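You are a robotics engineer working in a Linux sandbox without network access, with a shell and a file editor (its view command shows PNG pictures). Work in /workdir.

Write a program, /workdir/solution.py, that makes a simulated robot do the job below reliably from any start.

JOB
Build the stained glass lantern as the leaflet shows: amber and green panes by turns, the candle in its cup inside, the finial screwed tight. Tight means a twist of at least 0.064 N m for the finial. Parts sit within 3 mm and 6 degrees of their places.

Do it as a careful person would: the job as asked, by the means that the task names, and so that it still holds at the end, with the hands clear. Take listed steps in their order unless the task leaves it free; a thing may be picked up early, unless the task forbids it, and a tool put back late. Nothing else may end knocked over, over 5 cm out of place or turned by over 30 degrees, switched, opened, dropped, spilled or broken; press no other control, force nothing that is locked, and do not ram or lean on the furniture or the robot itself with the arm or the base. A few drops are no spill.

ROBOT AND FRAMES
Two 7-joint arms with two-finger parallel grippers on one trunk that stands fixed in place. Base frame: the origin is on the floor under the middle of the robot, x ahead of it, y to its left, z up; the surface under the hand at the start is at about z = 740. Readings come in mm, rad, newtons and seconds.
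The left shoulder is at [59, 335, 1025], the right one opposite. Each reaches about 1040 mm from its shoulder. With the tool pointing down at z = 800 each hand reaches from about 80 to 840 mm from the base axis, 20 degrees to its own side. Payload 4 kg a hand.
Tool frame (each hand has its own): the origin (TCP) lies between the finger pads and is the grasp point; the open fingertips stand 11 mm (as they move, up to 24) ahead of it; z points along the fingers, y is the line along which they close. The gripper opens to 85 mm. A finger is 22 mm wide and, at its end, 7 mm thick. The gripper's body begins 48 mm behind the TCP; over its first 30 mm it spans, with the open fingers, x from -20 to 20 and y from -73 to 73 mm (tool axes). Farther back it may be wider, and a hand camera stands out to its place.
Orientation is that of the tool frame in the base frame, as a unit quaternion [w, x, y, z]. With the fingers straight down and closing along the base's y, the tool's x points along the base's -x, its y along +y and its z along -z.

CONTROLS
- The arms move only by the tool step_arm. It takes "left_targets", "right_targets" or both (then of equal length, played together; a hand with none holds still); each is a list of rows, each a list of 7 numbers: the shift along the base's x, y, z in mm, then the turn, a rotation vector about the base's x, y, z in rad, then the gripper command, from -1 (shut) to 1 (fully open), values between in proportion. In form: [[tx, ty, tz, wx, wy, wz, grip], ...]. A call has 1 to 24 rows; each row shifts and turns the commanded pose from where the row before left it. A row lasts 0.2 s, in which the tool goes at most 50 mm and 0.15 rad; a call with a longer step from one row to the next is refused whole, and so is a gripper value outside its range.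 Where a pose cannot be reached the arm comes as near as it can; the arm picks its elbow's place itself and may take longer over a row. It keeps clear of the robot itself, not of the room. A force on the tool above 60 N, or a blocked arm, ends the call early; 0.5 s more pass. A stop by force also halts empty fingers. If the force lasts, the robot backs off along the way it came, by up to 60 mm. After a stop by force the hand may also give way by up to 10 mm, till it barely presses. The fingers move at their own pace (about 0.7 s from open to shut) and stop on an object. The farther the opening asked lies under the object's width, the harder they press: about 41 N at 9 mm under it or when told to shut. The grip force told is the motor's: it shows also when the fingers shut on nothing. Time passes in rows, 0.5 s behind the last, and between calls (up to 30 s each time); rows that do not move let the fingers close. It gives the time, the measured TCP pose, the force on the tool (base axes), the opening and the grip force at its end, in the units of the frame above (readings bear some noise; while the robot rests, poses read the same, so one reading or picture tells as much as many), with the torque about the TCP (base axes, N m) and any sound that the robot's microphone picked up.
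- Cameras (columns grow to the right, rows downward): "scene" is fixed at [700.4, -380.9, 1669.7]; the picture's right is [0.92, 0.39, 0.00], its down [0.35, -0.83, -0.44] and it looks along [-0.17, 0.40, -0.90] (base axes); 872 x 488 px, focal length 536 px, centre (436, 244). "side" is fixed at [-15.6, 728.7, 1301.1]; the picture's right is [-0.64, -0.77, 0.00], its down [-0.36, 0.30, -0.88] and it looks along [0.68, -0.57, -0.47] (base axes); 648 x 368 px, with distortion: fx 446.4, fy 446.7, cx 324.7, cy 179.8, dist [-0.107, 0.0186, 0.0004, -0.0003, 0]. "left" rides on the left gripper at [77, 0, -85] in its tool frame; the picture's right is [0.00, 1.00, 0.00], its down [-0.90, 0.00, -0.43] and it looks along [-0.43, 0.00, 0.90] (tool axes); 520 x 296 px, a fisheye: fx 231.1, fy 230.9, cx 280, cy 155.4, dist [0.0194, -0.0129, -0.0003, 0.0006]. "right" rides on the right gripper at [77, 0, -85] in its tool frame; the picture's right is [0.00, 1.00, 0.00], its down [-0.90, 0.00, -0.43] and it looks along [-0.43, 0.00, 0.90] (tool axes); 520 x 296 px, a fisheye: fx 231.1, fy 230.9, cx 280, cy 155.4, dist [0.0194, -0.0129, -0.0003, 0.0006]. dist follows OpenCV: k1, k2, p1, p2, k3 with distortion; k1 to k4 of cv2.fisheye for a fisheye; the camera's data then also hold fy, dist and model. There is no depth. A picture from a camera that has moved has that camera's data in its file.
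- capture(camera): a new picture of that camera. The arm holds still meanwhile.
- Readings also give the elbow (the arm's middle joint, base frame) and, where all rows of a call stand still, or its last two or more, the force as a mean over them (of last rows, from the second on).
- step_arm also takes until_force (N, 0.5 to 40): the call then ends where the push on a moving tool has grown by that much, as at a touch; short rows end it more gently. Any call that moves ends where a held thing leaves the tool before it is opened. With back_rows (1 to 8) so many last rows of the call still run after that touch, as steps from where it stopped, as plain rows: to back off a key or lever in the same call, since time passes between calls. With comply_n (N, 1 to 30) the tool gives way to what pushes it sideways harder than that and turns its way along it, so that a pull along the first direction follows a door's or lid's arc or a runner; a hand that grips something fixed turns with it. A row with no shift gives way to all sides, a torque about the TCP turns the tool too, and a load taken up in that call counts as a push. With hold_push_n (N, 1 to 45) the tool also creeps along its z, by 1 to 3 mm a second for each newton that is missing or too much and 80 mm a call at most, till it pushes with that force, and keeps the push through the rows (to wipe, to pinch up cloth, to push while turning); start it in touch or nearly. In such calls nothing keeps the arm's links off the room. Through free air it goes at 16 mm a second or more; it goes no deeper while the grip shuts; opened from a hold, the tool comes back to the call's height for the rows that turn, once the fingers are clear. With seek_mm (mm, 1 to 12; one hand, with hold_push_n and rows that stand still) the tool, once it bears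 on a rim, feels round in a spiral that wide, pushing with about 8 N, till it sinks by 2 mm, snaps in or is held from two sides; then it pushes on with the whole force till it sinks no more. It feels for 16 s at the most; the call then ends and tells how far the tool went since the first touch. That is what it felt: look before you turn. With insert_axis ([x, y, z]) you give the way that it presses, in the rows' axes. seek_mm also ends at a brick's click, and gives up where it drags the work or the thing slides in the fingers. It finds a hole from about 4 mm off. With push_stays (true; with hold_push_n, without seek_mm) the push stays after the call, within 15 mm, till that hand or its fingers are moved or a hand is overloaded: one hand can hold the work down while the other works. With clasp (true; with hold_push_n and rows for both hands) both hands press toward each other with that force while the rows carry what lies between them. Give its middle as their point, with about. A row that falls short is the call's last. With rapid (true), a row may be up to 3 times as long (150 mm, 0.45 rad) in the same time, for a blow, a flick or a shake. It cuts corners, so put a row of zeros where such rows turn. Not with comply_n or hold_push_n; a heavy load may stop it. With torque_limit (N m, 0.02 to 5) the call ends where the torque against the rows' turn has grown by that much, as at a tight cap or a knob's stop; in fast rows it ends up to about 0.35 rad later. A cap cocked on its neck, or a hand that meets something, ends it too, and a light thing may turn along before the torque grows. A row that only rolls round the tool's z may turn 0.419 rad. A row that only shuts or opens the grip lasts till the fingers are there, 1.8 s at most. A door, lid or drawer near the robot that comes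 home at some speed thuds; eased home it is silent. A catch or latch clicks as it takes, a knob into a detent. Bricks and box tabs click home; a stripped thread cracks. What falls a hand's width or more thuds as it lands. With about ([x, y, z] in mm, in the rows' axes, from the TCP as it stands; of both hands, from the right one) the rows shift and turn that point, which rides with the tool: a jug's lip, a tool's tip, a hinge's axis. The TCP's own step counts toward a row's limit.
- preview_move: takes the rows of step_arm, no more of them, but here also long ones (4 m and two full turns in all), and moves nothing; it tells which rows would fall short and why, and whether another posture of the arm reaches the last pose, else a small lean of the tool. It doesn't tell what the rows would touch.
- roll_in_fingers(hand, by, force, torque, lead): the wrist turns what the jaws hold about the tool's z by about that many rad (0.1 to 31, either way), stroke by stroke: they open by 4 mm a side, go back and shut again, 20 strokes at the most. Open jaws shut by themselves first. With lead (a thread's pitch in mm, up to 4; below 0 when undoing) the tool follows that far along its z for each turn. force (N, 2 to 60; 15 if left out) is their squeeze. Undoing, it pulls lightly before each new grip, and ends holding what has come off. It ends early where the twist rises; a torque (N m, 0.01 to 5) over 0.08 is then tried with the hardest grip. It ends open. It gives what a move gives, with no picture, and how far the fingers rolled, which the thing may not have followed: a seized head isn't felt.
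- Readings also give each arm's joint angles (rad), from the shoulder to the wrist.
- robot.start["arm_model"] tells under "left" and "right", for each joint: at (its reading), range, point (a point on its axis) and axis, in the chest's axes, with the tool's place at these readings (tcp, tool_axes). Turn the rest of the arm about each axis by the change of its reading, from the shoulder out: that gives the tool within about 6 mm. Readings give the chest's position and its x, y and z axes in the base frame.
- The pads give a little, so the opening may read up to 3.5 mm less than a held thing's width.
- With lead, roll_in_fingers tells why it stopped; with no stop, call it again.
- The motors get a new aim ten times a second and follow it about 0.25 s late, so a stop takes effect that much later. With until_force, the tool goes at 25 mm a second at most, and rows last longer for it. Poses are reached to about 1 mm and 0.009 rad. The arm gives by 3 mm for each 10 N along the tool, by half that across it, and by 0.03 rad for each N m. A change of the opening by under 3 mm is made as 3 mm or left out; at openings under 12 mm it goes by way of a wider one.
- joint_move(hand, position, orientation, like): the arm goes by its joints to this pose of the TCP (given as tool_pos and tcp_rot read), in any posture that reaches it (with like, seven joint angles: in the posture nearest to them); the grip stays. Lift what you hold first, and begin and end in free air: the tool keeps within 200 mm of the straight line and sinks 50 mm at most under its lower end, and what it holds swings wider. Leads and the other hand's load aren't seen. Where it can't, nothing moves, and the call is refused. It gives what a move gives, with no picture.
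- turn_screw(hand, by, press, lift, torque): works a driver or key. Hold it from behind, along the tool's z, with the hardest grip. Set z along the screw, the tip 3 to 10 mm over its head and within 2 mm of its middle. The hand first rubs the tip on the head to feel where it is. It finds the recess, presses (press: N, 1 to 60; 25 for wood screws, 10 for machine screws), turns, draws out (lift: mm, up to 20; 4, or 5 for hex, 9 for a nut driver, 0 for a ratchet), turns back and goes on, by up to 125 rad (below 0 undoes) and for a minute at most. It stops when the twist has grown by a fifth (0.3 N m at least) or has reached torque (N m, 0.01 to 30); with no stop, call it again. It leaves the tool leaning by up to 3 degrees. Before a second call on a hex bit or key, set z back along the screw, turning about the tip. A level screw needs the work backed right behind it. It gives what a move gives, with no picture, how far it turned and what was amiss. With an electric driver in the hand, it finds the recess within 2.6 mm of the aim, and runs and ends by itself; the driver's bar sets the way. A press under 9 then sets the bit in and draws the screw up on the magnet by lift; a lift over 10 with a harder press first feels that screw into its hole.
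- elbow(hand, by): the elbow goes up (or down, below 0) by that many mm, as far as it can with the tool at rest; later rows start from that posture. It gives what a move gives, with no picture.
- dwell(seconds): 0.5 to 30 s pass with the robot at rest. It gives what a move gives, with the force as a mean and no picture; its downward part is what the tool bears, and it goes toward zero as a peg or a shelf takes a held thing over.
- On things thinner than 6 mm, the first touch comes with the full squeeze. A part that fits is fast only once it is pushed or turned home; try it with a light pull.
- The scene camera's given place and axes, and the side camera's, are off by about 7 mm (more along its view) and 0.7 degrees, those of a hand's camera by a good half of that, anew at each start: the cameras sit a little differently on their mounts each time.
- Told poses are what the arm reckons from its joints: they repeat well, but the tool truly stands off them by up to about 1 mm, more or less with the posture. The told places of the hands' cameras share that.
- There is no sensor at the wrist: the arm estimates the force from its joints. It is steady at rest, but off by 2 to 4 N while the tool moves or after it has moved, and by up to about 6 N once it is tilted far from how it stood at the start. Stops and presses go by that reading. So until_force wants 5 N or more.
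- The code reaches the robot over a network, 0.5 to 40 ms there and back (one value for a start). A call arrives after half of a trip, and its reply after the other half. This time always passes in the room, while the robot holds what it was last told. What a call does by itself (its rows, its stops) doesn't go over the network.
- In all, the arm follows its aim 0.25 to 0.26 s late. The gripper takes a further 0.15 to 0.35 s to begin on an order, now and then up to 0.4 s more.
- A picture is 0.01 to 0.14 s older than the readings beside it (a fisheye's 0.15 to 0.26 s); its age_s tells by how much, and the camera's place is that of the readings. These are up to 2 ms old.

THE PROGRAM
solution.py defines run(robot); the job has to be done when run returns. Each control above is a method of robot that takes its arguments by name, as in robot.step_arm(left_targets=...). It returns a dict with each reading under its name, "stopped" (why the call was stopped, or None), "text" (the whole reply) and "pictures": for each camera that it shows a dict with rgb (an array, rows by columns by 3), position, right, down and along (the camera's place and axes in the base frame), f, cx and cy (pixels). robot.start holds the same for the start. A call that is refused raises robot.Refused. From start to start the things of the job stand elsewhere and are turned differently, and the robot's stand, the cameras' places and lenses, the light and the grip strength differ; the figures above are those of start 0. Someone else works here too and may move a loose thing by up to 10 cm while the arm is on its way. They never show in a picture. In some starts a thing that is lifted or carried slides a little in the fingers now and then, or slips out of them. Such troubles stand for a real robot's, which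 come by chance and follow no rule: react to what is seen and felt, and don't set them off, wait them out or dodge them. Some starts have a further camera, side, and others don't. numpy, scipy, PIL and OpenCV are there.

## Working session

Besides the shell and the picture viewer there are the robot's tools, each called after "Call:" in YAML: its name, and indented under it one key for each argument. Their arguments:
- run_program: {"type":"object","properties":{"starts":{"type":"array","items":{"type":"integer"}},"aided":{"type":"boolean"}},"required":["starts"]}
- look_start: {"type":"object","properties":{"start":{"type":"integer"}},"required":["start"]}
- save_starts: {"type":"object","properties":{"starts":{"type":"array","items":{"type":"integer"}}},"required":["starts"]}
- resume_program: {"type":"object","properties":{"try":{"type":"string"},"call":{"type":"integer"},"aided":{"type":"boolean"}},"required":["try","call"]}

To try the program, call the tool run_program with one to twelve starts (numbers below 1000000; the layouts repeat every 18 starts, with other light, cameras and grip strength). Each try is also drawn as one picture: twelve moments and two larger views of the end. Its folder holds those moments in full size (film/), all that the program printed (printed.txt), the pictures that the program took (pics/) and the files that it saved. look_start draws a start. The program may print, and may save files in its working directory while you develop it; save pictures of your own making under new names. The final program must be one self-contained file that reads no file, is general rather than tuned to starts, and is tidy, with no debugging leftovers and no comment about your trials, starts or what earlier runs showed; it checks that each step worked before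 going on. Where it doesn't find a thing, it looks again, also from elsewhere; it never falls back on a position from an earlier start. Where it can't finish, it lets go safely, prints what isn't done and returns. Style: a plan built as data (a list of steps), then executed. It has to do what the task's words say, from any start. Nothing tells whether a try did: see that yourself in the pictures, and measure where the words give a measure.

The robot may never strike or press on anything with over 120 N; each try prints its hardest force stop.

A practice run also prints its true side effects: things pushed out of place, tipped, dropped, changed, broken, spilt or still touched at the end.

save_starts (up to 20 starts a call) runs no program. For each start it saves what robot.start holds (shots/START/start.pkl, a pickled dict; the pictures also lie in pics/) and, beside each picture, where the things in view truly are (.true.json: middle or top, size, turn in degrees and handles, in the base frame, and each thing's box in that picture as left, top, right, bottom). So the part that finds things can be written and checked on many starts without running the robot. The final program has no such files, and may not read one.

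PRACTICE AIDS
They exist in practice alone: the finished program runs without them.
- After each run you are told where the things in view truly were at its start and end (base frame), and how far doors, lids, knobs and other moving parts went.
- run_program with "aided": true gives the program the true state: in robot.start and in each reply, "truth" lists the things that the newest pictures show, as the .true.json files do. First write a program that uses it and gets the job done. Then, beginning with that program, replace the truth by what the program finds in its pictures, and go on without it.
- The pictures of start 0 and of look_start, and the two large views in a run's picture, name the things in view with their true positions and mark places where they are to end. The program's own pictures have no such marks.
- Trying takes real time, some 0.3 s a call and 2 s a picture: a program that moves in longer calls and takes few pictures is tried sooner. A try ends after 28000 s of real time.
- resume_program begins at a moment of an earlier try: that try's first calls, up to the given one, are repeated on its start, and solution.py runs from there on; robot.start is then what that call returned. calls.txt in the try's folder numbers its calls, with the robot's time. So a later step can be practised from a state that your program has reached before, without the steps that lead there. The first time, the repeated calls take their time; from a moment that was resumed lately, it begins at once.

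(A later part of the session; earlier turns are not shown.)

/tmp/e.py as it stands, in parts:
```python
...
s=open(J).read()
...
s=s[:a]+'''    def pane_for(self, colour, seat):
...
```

View /workdir/tmp/show.png

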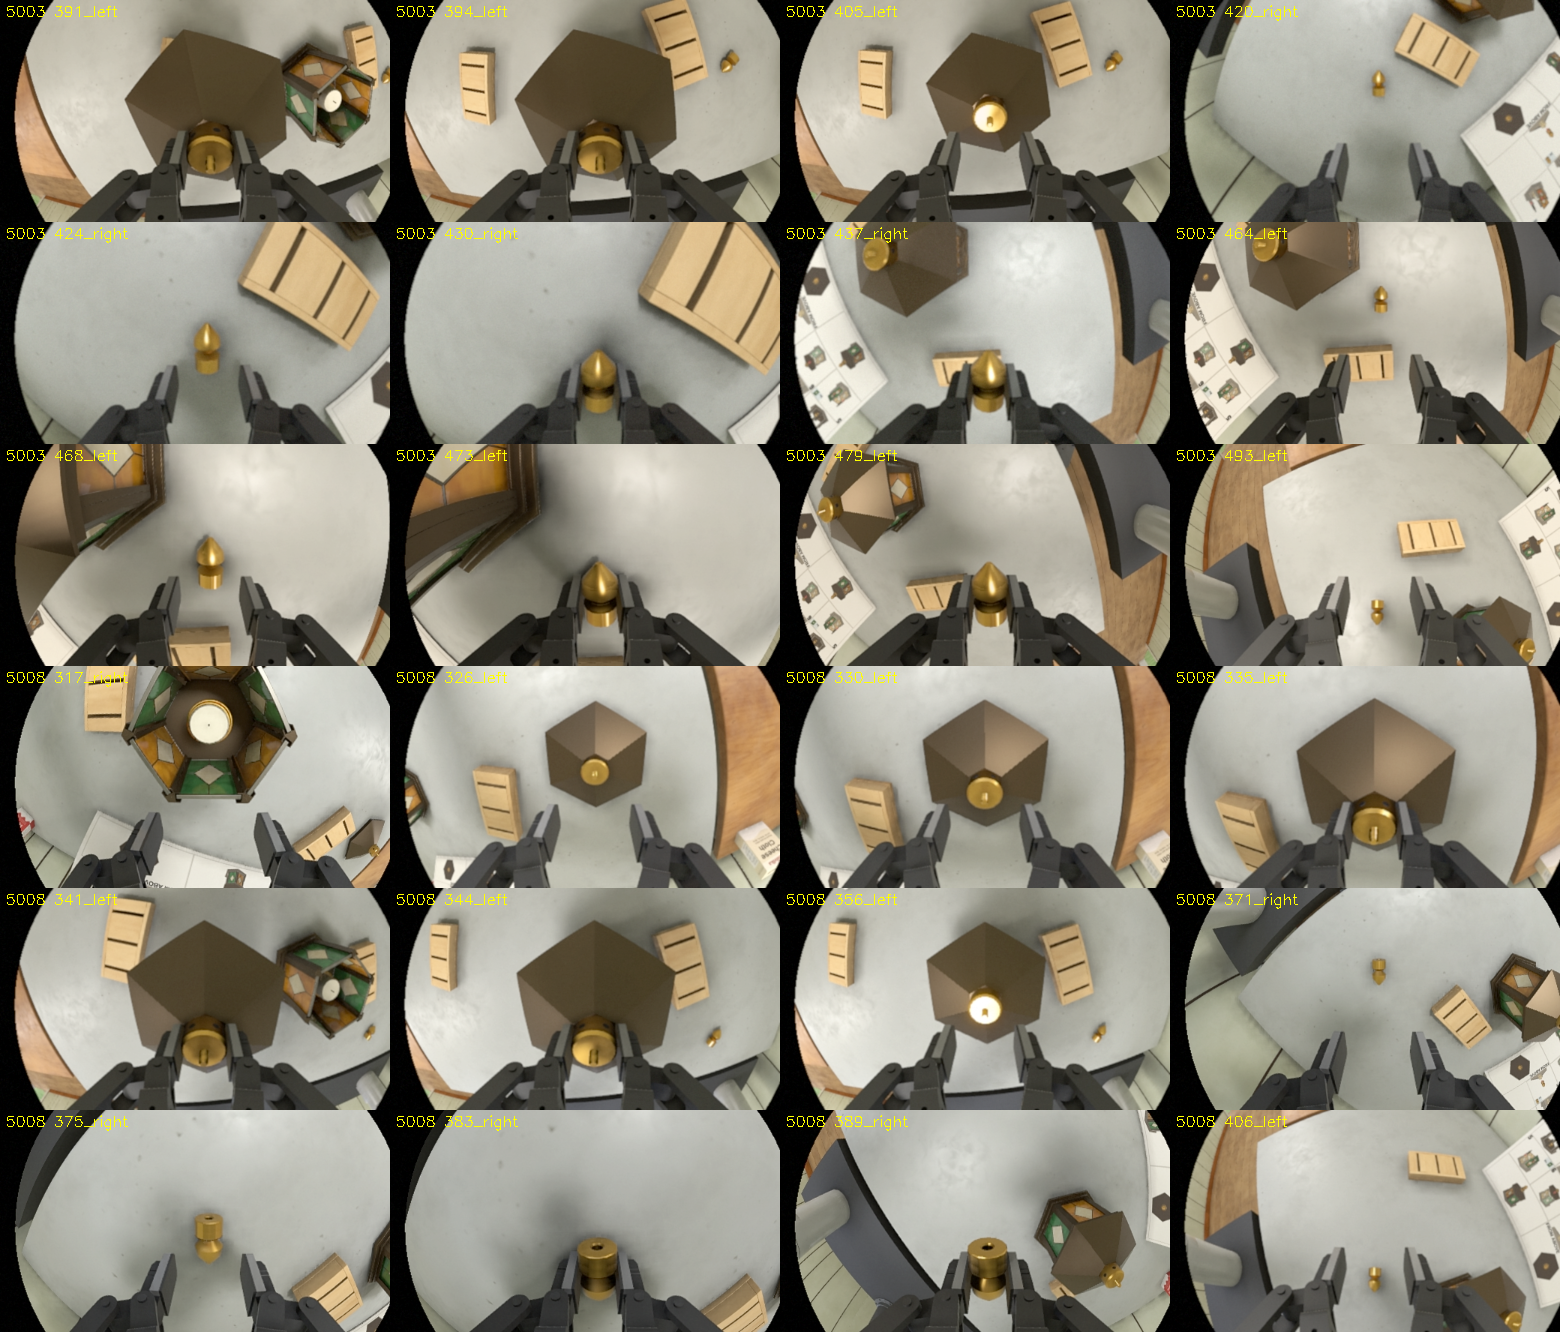

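Call:
run_program:
  starts: [5012,5013,5014,5015,5016,5017]

```text
start 5012: the program ran to its end; ended at 774 s after 509 calls; force stops 0; side effects: none; picture: runs/071_start5012/film.png
truly, at the start (base frame, mm): lantern frame middle [681.0, 66.0, 797.0], turned 48.0 degrees; candle cup middle [508.0, 175.0, 752.0], turned 123.0 degrees; lantern candle middle [418.0, 62.0, 761.0], turned -80.0 degrees; amber pane middle [658.0, 287.0, 798.0], turned -85.0 degrees; amber pane middle [705.0, 290.0, 798.0], turned -85.0 degrees; amber pane middle [753.0, 294.0, 798.0], turned -85.0 degrees; green pane middle [522.0, -156.0, 798.0], turned -79.0 degrees; green pane middle [569.0, -146.0, 798.0], turned -79.0 degrees; green pane middle [616.0, -137.0, 798.0], turned -79.0 degrees; lantern roof middle [480.0, 515.0, 778.0], turned -176.0 degrees; finial middle [538.0, -284.0, 752.0], turned -61.0 degrees; pane rack middle [567.0, -147.0, 754.0], turned -79.0 degrees
truly, at the end (base frame, mm): lantern frame middle [567.0, -5.0, 797.0], turned 38.0 degrees; candle cup middle [567.0, -5.0, 786.0], turned -89.0 degrees; lantern candle middle [566.0, -5.0, 799.0], turned 63.0 degrees; amber pane middle [588.0, 46.0, 804.0], turned 158.0 degrees; amber pane middle [511.0, -12.0, 804.0], turned -82.0 degrees; amber pane middle [601.0, -50.0, 804.0], turned 38.0 degrees; green pane middle [532.0, 39.0, 804.0], turned -142.0 degrees; green pane middle [545.0, -56.0, 804.0], turned -22.0 degrees; green pane middle [623.0, 3.0, 804.0], turned -82.0 degrees; lantern roof middle [567.0, -5.0, 885.0], turned 39.0 degrees; finial middle [567.0, -5.0, 934.0], turned 172.0 degrees; pane rack middle [567.0, -147.0, 754.0], turned -79.0 degrees; pane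 rack middle [704.0, 290.0, 754.0], turned -85.0 degrees
The lantern is built.

start 5013: the program ran to its end; ended at 758 s after 481 calls; force stops 0; side effects: none; picture: runs/071_start5013/film.png
truly, at the start (base frame, mm): lantern frame middle [631.0, 52.0, 797.0], turned -115.0 degrees; candle cup middle [398.0, 152.0, 752.0], turned 140.0 degrees; lantern candle middle [436.0, -34.0, 761.0], turned 116.0 degrees; amber pane middle [600.0, 324.0, 798.0], turned -95.0 degrees; amber pane middle [648.0, 319.0, 798.0], turned -95.0 degrees; amber pane middle [696.0, 315.0, 798.0], turned -95.0 degrees; green pane middle [612.0, -187.0, 798.0], turned -117.0 degrees; green pane middle [655.0, -209.0, 798.0], turned -117.0 degrees; green pane middle [698.0, -231.0, 798.0], turned -117.0 degrees; lantern roof middle [610.0, 511.0, 778.0], turned 154.0 degrees; finial middle [630.0, -354.0, 752.0], turned -10.0 degrees; pane rack middle [653.0, -208.0, 754.0], turned -117.0 degrees; pane rack middle [646.0, 319.0, 754.0], turned -95.0 degrees; lantern leaflet middle [858.0, 51.0, 873.0], turned -90.0 degrees
truly, at the end (base frame, mm): lantern frame middle [563.0, -5.0, 797.0], turned -123.0 degrees; candle cup middle [563.0, -5.0, 786.0], turned -135.0 degrees; lantern candle middle [562.0, -4.0, 799.0], turned -142.0 degrees; amber pane middle [613.0, 20.0, 804.0], turned 117.0 degrees; amber pane middle [516.0, 25.0, 804.0], turned -123.0 degrees; amber pane middle [561.0, -61.0, 804.0], turned -3.0 degrees; green pane middle [565.0, 50.0, 804.0], turned -3.0 degrees; green pane middle [513.0, -30.0, 804.0], turned 117.0 degrees; green pane middle [610.0, -36.0, 804.0], turned -123.0 degrees; lantern roof middle [563.0, -5.0, 885.0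], turned -3.0 degrees; finial middle [563.0, -5.0, 934.0], turned 152.0 degrees; pane rack middle [653.0, -208.0, 754.0], turned -117.0 degrees; pane rack middle [646.0, 319.0, 754.0], turned -95.0 degrees
The lantern is built.

start 5014: the program ran to its end; ended at 763 s after 470 calls; force stops 0; side effects: none; picture: runs/071_start5014/film.png
truly, at the start (base frame, mm): lantern frame middle [602.0, 46.0, 797.0], turned 95.0 degrees; candle cup middle [454.0, 194.0, 752.0], turned 26.0 degrees; lantern candle middle [443.0, -63.0, 761.0], turned 121.0 degrees; amber pane middle [561.0, 200.0, 798.0], turned -78.0 degrees; amber pane middle [608.0, 210.0, 798.0], turned -78.0 degrees; amber pane middle [655.0, 219.0, 798.0], turned -78.0 degrees; green pane middle [611.0, -250.0, 798.0], turned -105.0 degrees; green pane middle [657.0, -263.0, 798.0], turned -105.0 degrees; green pane middle [704.0, -276.0, 798.0], turned -105.0 degrees; lantern roof middle [524.0, 396.0, 778.0], turned -21.0 degrees; finial middle [407.0, -166.0, 752.0], turned -41.0 degrees; pane rack middle [606.0, 209.0, 754.0], turned -78.0 degrees; pane rack middle [656.0, -263.0, 754.0], turned -105.0 degrees
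truly, at the end (base frame, mm): lantern frame middle [554.0, 5.0, 797.0], turned 96.0 degrees; candle cup middle [554.0, 5.0, 786.0], turned 162.0 degrees; lantern candle middle [555.0, 5.0, 799.0], turned -9.0 degrees; amber pane middle [577.0, 56.0, 804.0], turned -24.0 degrees; amber pane middle [498.0, 0.0, 804.0], turned 96.0 degrees; amber pane middle [587.0, -40.0, 804.0], turned 36.0 degrees; green pane middle [521.0, 51.0, 804.0], turned 36.0 degrees; green pane middle [532.0, -46.0, 804.0], turned -24.0 degrees; green pane middle [609.0, 11.0, 804.0], turned -84.0 degrees; lantern roof middle [554.0, 5.0, 885.0], turned 156.0 degrees; finial middle [554.0, 5.0, 934.0], turned -155.0 degrees; pane rack middle [656.0, -263.0, 754.0], turned -105.0 degrees; pane rack middle [606.0, 209.0, 754.0], turned -78.0 degrees
Setback: the candle was not seen where it was expected
The lantern is built.

start 5015: the program ran to its end; ended at 841 s after 532 calls; force stops 0; side effects: none; picture: runs/071_start5015/film.png
truly, at the start (base frame, mm): lantern frame middle [696.0, -11.0, 797.0], turned 87.0 degrees; candle cup middle [461.0, -39.0, 752.0], turned -143.0 degrees; lantern candle middle [531.0, -126.0, 761.0], turned -92.0 degrees; amber pane middle [680.0, 307.0, 798.0], turned -125.0 degrees; amber pane middle [719.0, 279.0, 798.0], turned -125.0 degrees; amber pane middle [759.0, 252.0, 798.0], turned -125.0 degrees; green pane middle [636.0, -187.0, 798.0], turned -84.0 degrees; green pane middle [683.0, -182.0, 798.0], turned -84.0 degrees; green pane middle [731.0, -177.0, 798.0], turned -84.0 degrees; lantern roof middle [746.0, 490.0, 778.0], turned 60.0 degrees; finial middle [635.0, -278.0, 752.0], turned -79.0 degrees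; pane rack middle [682.0, -182.0, 754.0], turned -84.0 degrees
truly, at the end (base frame, mm): lantern frame middle [561.0, -5.0, 797.0], turned 84.0 degrees; candle cup middle [560.0, -5.0, 786.0], turned 91.0 degrees; lantern candle middle [559.0, -4.0, 799.0], turned 143.0 degrees; amber pane middle [594.0, 39.0, 804.0], turned -36.0 degrees; amber pane middle [505.0, 1.0, 804.0], turned 84.0 degrees; amber pane middle [583.0, -57.0, 804.0], turned -156.0 degrees; green pane middle [539.0, 46.0, 804.0], turned -156.0 degrees; green pane middle [527.0, -50.0, 804.0], turned -36.0 degrees; green pane middle [616.0, -12.0, 804.0], turned 83.0 degrees; lantern roof middle [561.0, -6.0, 885.0], turned -96.0 degrees; finial middle [561.0, -6.0, 934.0], turned 137.0 degrees; pane rack middle [682.0, -182.0, 754.0], turned -84.0 degrees
Setback: the roof was not seen where it was expected
Setback: no hand can get at the roof
The lantern is built.

start 5016: the program ran to its end; ended at 738 s after 462 calls; force stops 0; side effects: none; picture: runs/071_start5016/film.png
truly, at the start (base frame, mm): lantern frame middle [614.0, 42.0, 797.0], turned -89.0 degrees; candle cup middle [585.0, 212.0, 752.0], turned -161.0 degrees; lantern candle middle [437.0, -53.0, 761.0], turned 178.0 degrees; amber pane middle [521.0, 319.0, 798.0], turned -87.0 degrees; amber pane middle [569.0, 322.0, 798.0], turned -87.0 degrees; amber pane middle [617.0, 325.0, 798.0], turned -87.0 degrees; green pane middle [457.0, -192.0, 798.0], turned -98.0 degrees; green pane middle [504.0, -198.0, 798.0], turned -98.0 degrees; green pane middle [552.0, -205.0, 798.0], turned -98.0 degrees; lantern roof middle [725.0, 533.0, 778.0], turned -83.0 degrees; finial middle [636.0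, -305.0, 752.0], turned 97.0 degrees; pane rack middle [503.0, -198.0, 754.0], turned -98.0 degrees; pane rack middle [567.0, 322.0, 754.0], turned -87.0 degrees
truly, at the end (base frame, mm): lantern frame middle [560.0, 2.0, 797.0], turned -90.0 degrees; candle cup middle [560.0, 1.0, 786.0], turned -50.0 degrees; lantern candle middle [561.0, 2.0, 799.0], turned 51.0 degrees; amber pane middle [588.0, 51.0, 804.0], turned 150.0 degrees; amber pane middle [505.0, 2.0, 804.0], turned -90.0 degrees; amber pane middle [588.0, -46.0, 804.0], turned 30.0 degrees; green pane middle [532.0, 50.0, 804.0], turned 30.0 degrees; green pane middle [532.0, -47.0, 804.0], turned -30.0 degrees; green pane middle [616.0, 3.0, 804.0], turned -90.0 degrees; lantern roof middle [559.0, 1.0, 885.0], turned 90.0 degrees; finial middle [559.0, 1.0, 934.0], turned 152.0 degrees; pane rack middle [502.0, -198.0, 754.0], turned -98.0 degrees; pane rack middle [567.0, 322.0, 754.0], turned -87.0 degrees
The lantern is built.

start 5017: the program ran to its end; ended at 776 s after 509 calls; force stops 0; side effects: none; picture: runs/071_start5017/film.png
truly, at the start (base frame, mm): lantern frame middle [619.0, 18.0, 797.0], turned -36.0 degrees; candle cup middle [478.0, 190.0, 752.0], turned 25.0 degrees; lantern candle middle [424.0, 31.0, 761.0], turned 81.0 degrees; amber pane middle [619.0, 212.0, 798.0], turned -100.0 degrees; amber pane middle [667.0, 204.0, 798.0], turned -100.0 degrees; amber pane middle [714.0, 196.0, 798.0], turned -100.0 degrees; green pane middle [421.0, -170.0, 798.0], turned -89.0 degrees; green pane middle [469.0, -170.0, 798.0], turned -89.0 degrees; green pane middle [517.0, -169.0, 798.0], turned -89.0 degrees; lantern roof middle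 [475.0, 405.0, 778.0], turned 156.0 degrees; finial middle [628.0, -222.0, 752.0], turned 148.0 degrees; pane rack middle [468.0, -170.0, 754.0], turned -89.0 degrees; pane rack middle [665.0, 204.0, 754.0], turned -100.0 degrees
truly, at the end (base frame, mm): lantern frame middle [561.0, -9.0, 797.0], turned -41.0 degrees; candle cup middle [561.0, -9.0, 786.0], turned 142.0 degrees; lantern candle middle [561.0, -9.0, 799.0], turned -155.0 degrees; amber pane middle [598.0, 33.0, 804.0], turned 139.0 degrees; amber pane middle [506.0, 1.0, 804.0], turned -101.0 degrees; amber pane middle [579.0, -62.0, 804.0], turned 19.0 degrees; green pane middle [542.0, 44.0, 804.0], turned 19.0 degrees; green pane middle [525.0, -51.0, 804.0], turned -41.0 degrees; green pane middle [616.0, -20.0, 804.0], turned 79.0 degrees; lantern roof middle [561.0, -9.0, 885.0], turned 19.0 degrees; finial middle [561.0, -9.0, 934.0], turned -41.0 degrees; pane rack middle [468.0, -170.0, 754.0], turned -90.0 degrees
Setback: the finial was not seen where it was expected
The lantern is built.
```

```bash
cd /workdir; cmp solution.py tmp/solution_070.py && cmp solution.py runs/071_start5017/solution.py && echo "same file as tried"; grep -nE "open\(|pickle|truth|aided|import |TODO|debug|print\(" solution.py; python - <<'E'
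import glob,cv2,numpy as np,os
rows=[]
for r in ('runs/070_start5000','runs/070_start5011'):
    fs=sorted(glob.glob(r+'/pics/*.png'),key=lambda f:int(os.path.basename(f).split('_')[0]))[8:]
    print(r,len(fs))
    ims=[]
    for f in fs:
        im=cv2.imread(f); im=(255*(im/255.)**.75).astype(np.uint8); im=cv2.resize(im,(240,137),interpolation=cv2.INTER_AREA); cv2.putText(im,os.path.basename(f)[:-4],(3,13),0,.45,(0,0,255),1); ims.append(im)
    ims+= [ims[0]*0]*(-len(ims)%8)
    cv2.imwrite('tmp/s%s.png'%r[-4:],np.vstack([np.hstack(ims[k:k+8]) for k in range(0,len(ims),8)]))
E
```

```text
same file as tried
6:import heapq
7:import itertools
9:import cv2
10:import numpy as np
11:from numpy.linalg import inv, norm
12:from scipy import ndimage
13:from scipy.spatial import ConvexHull
14:from scipy.spatial.transform import Rotation
1721:        print("Setback:", setback)
1742:            print("Not done:", "; ".join(title for title, _, _ in PLAN[number:]))
1744:    print("The lantern is built.")
runs/070_start5000 73
runs/070_start5011 77
```

View /workdir/tmp/s5000.png

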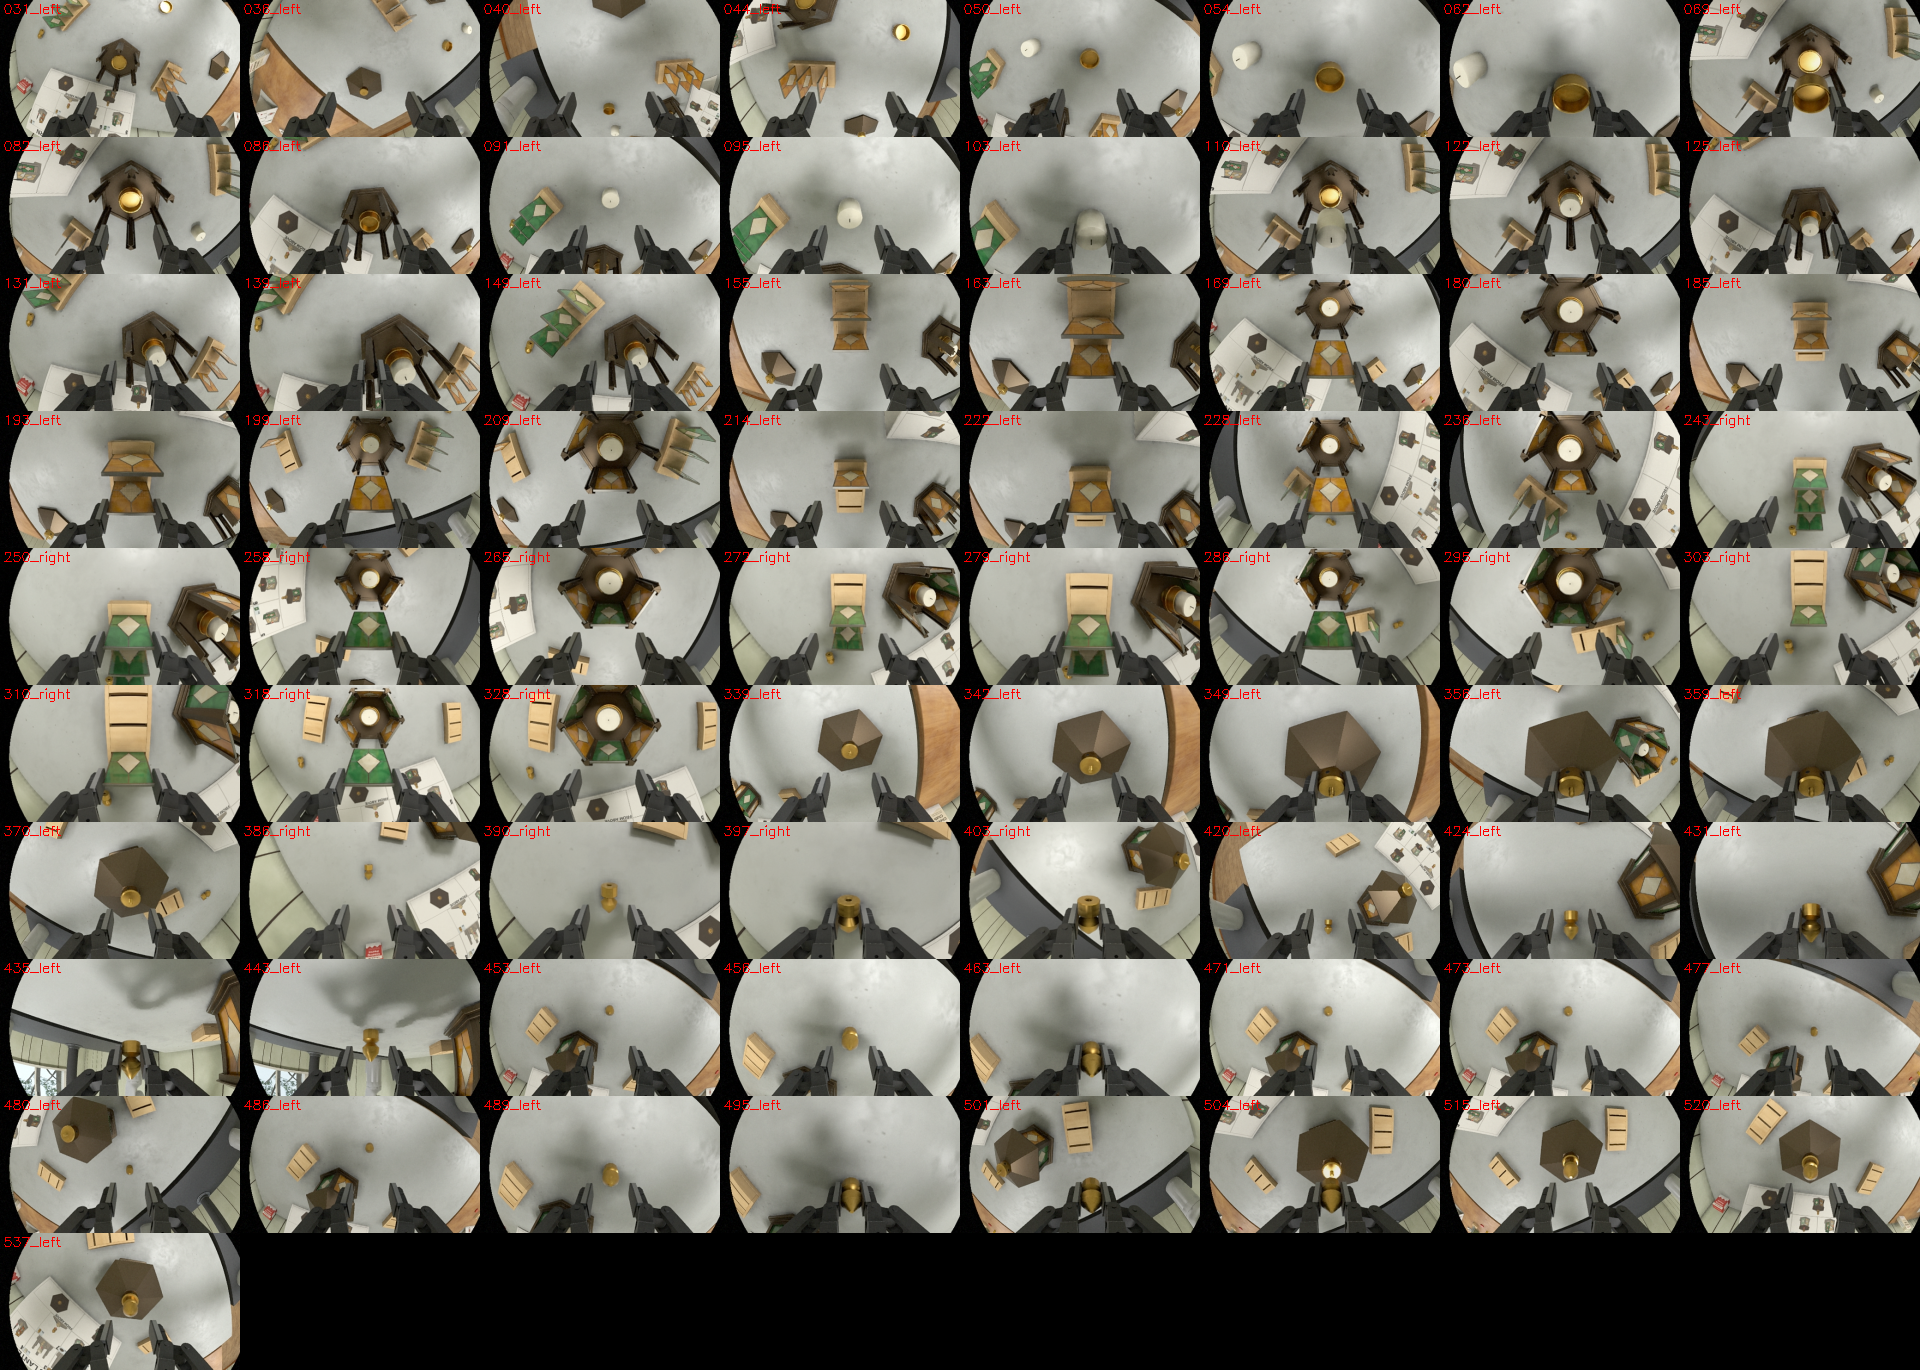

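View /workdir/tmp/s5011.png

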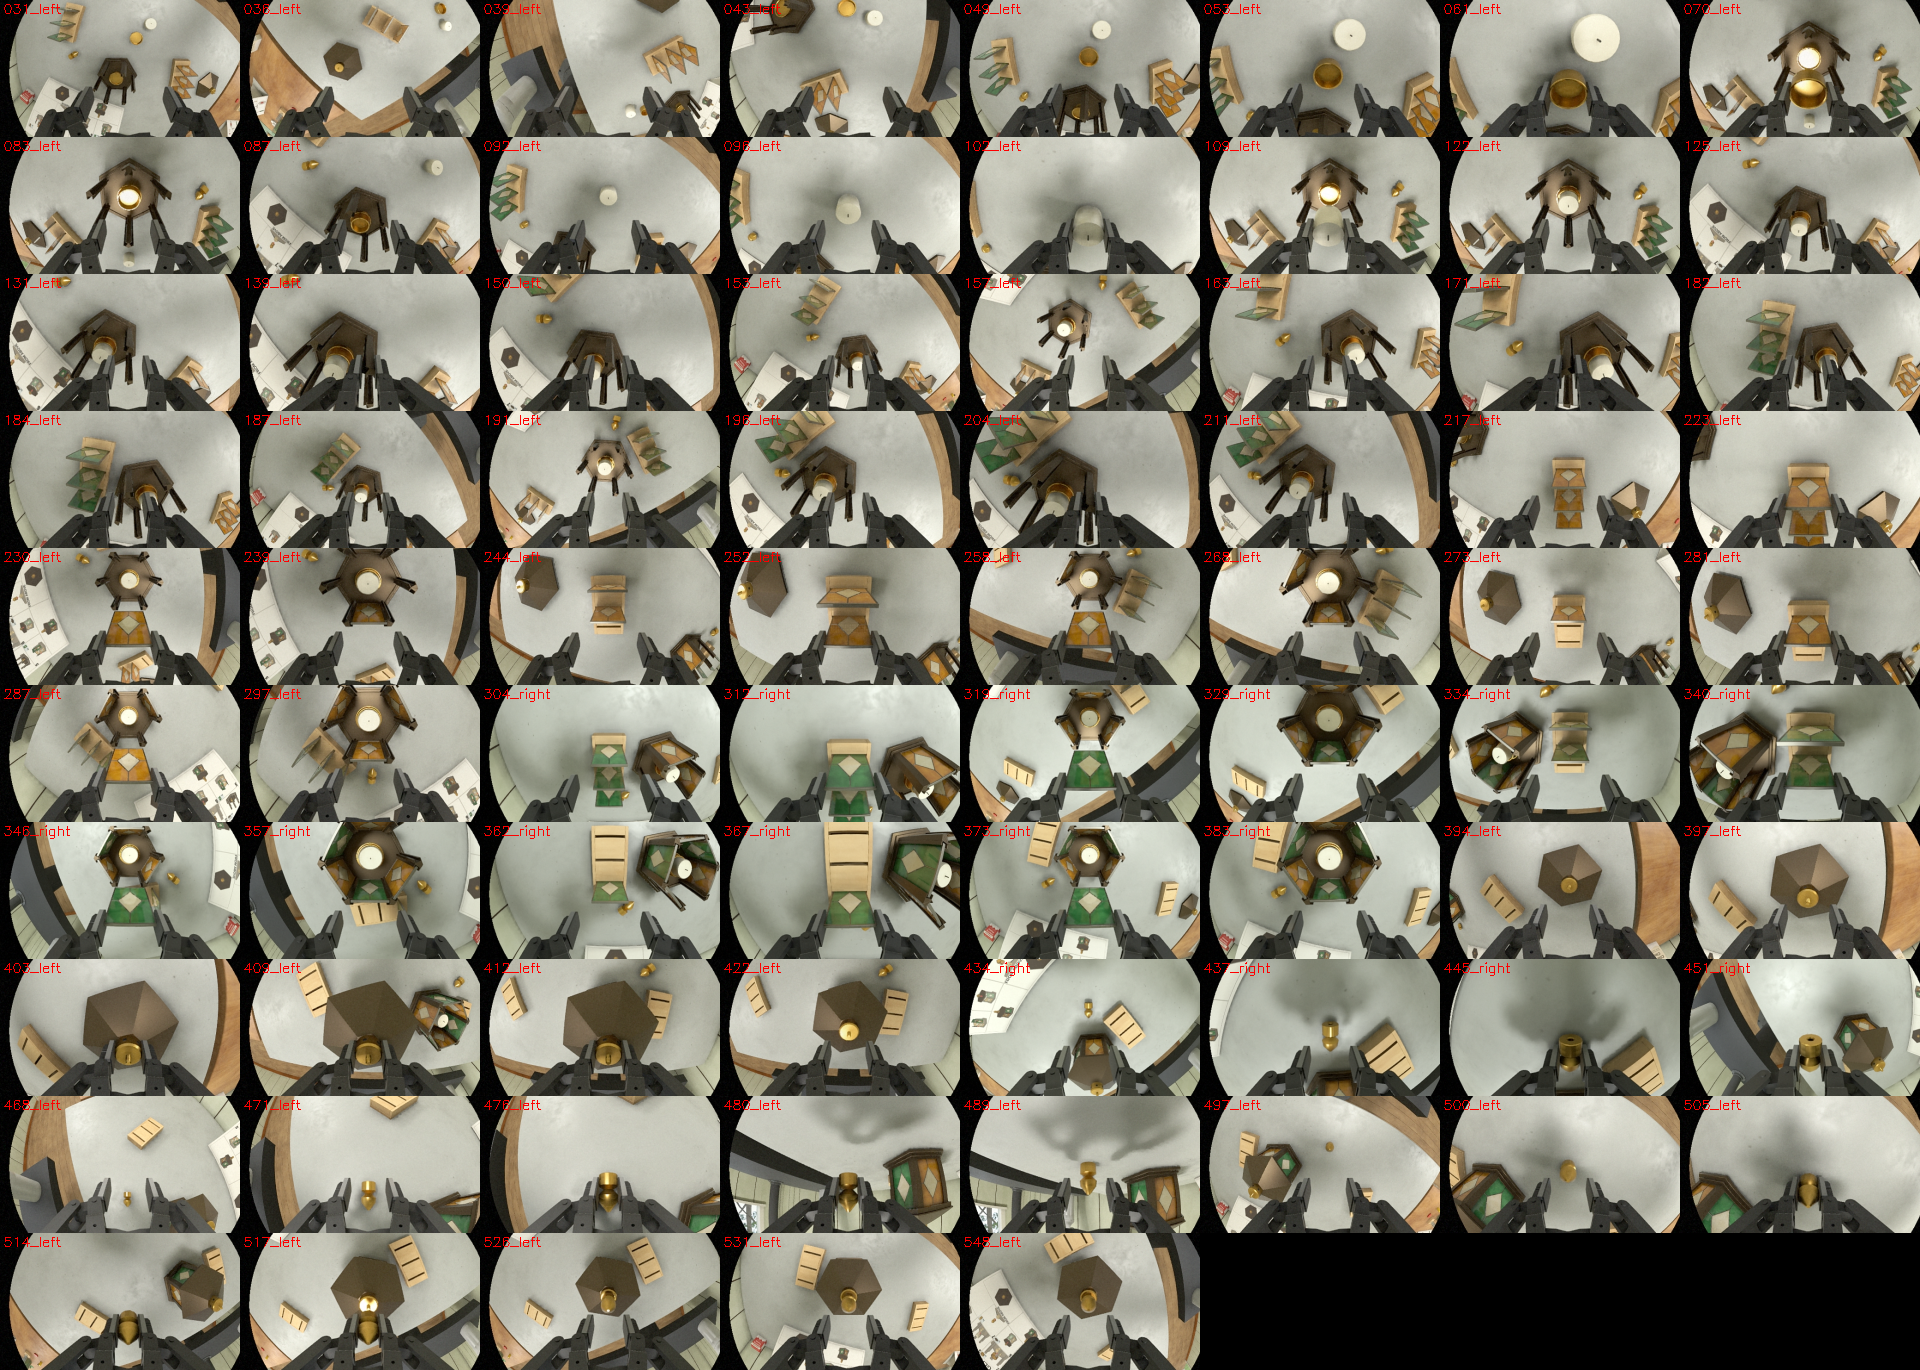

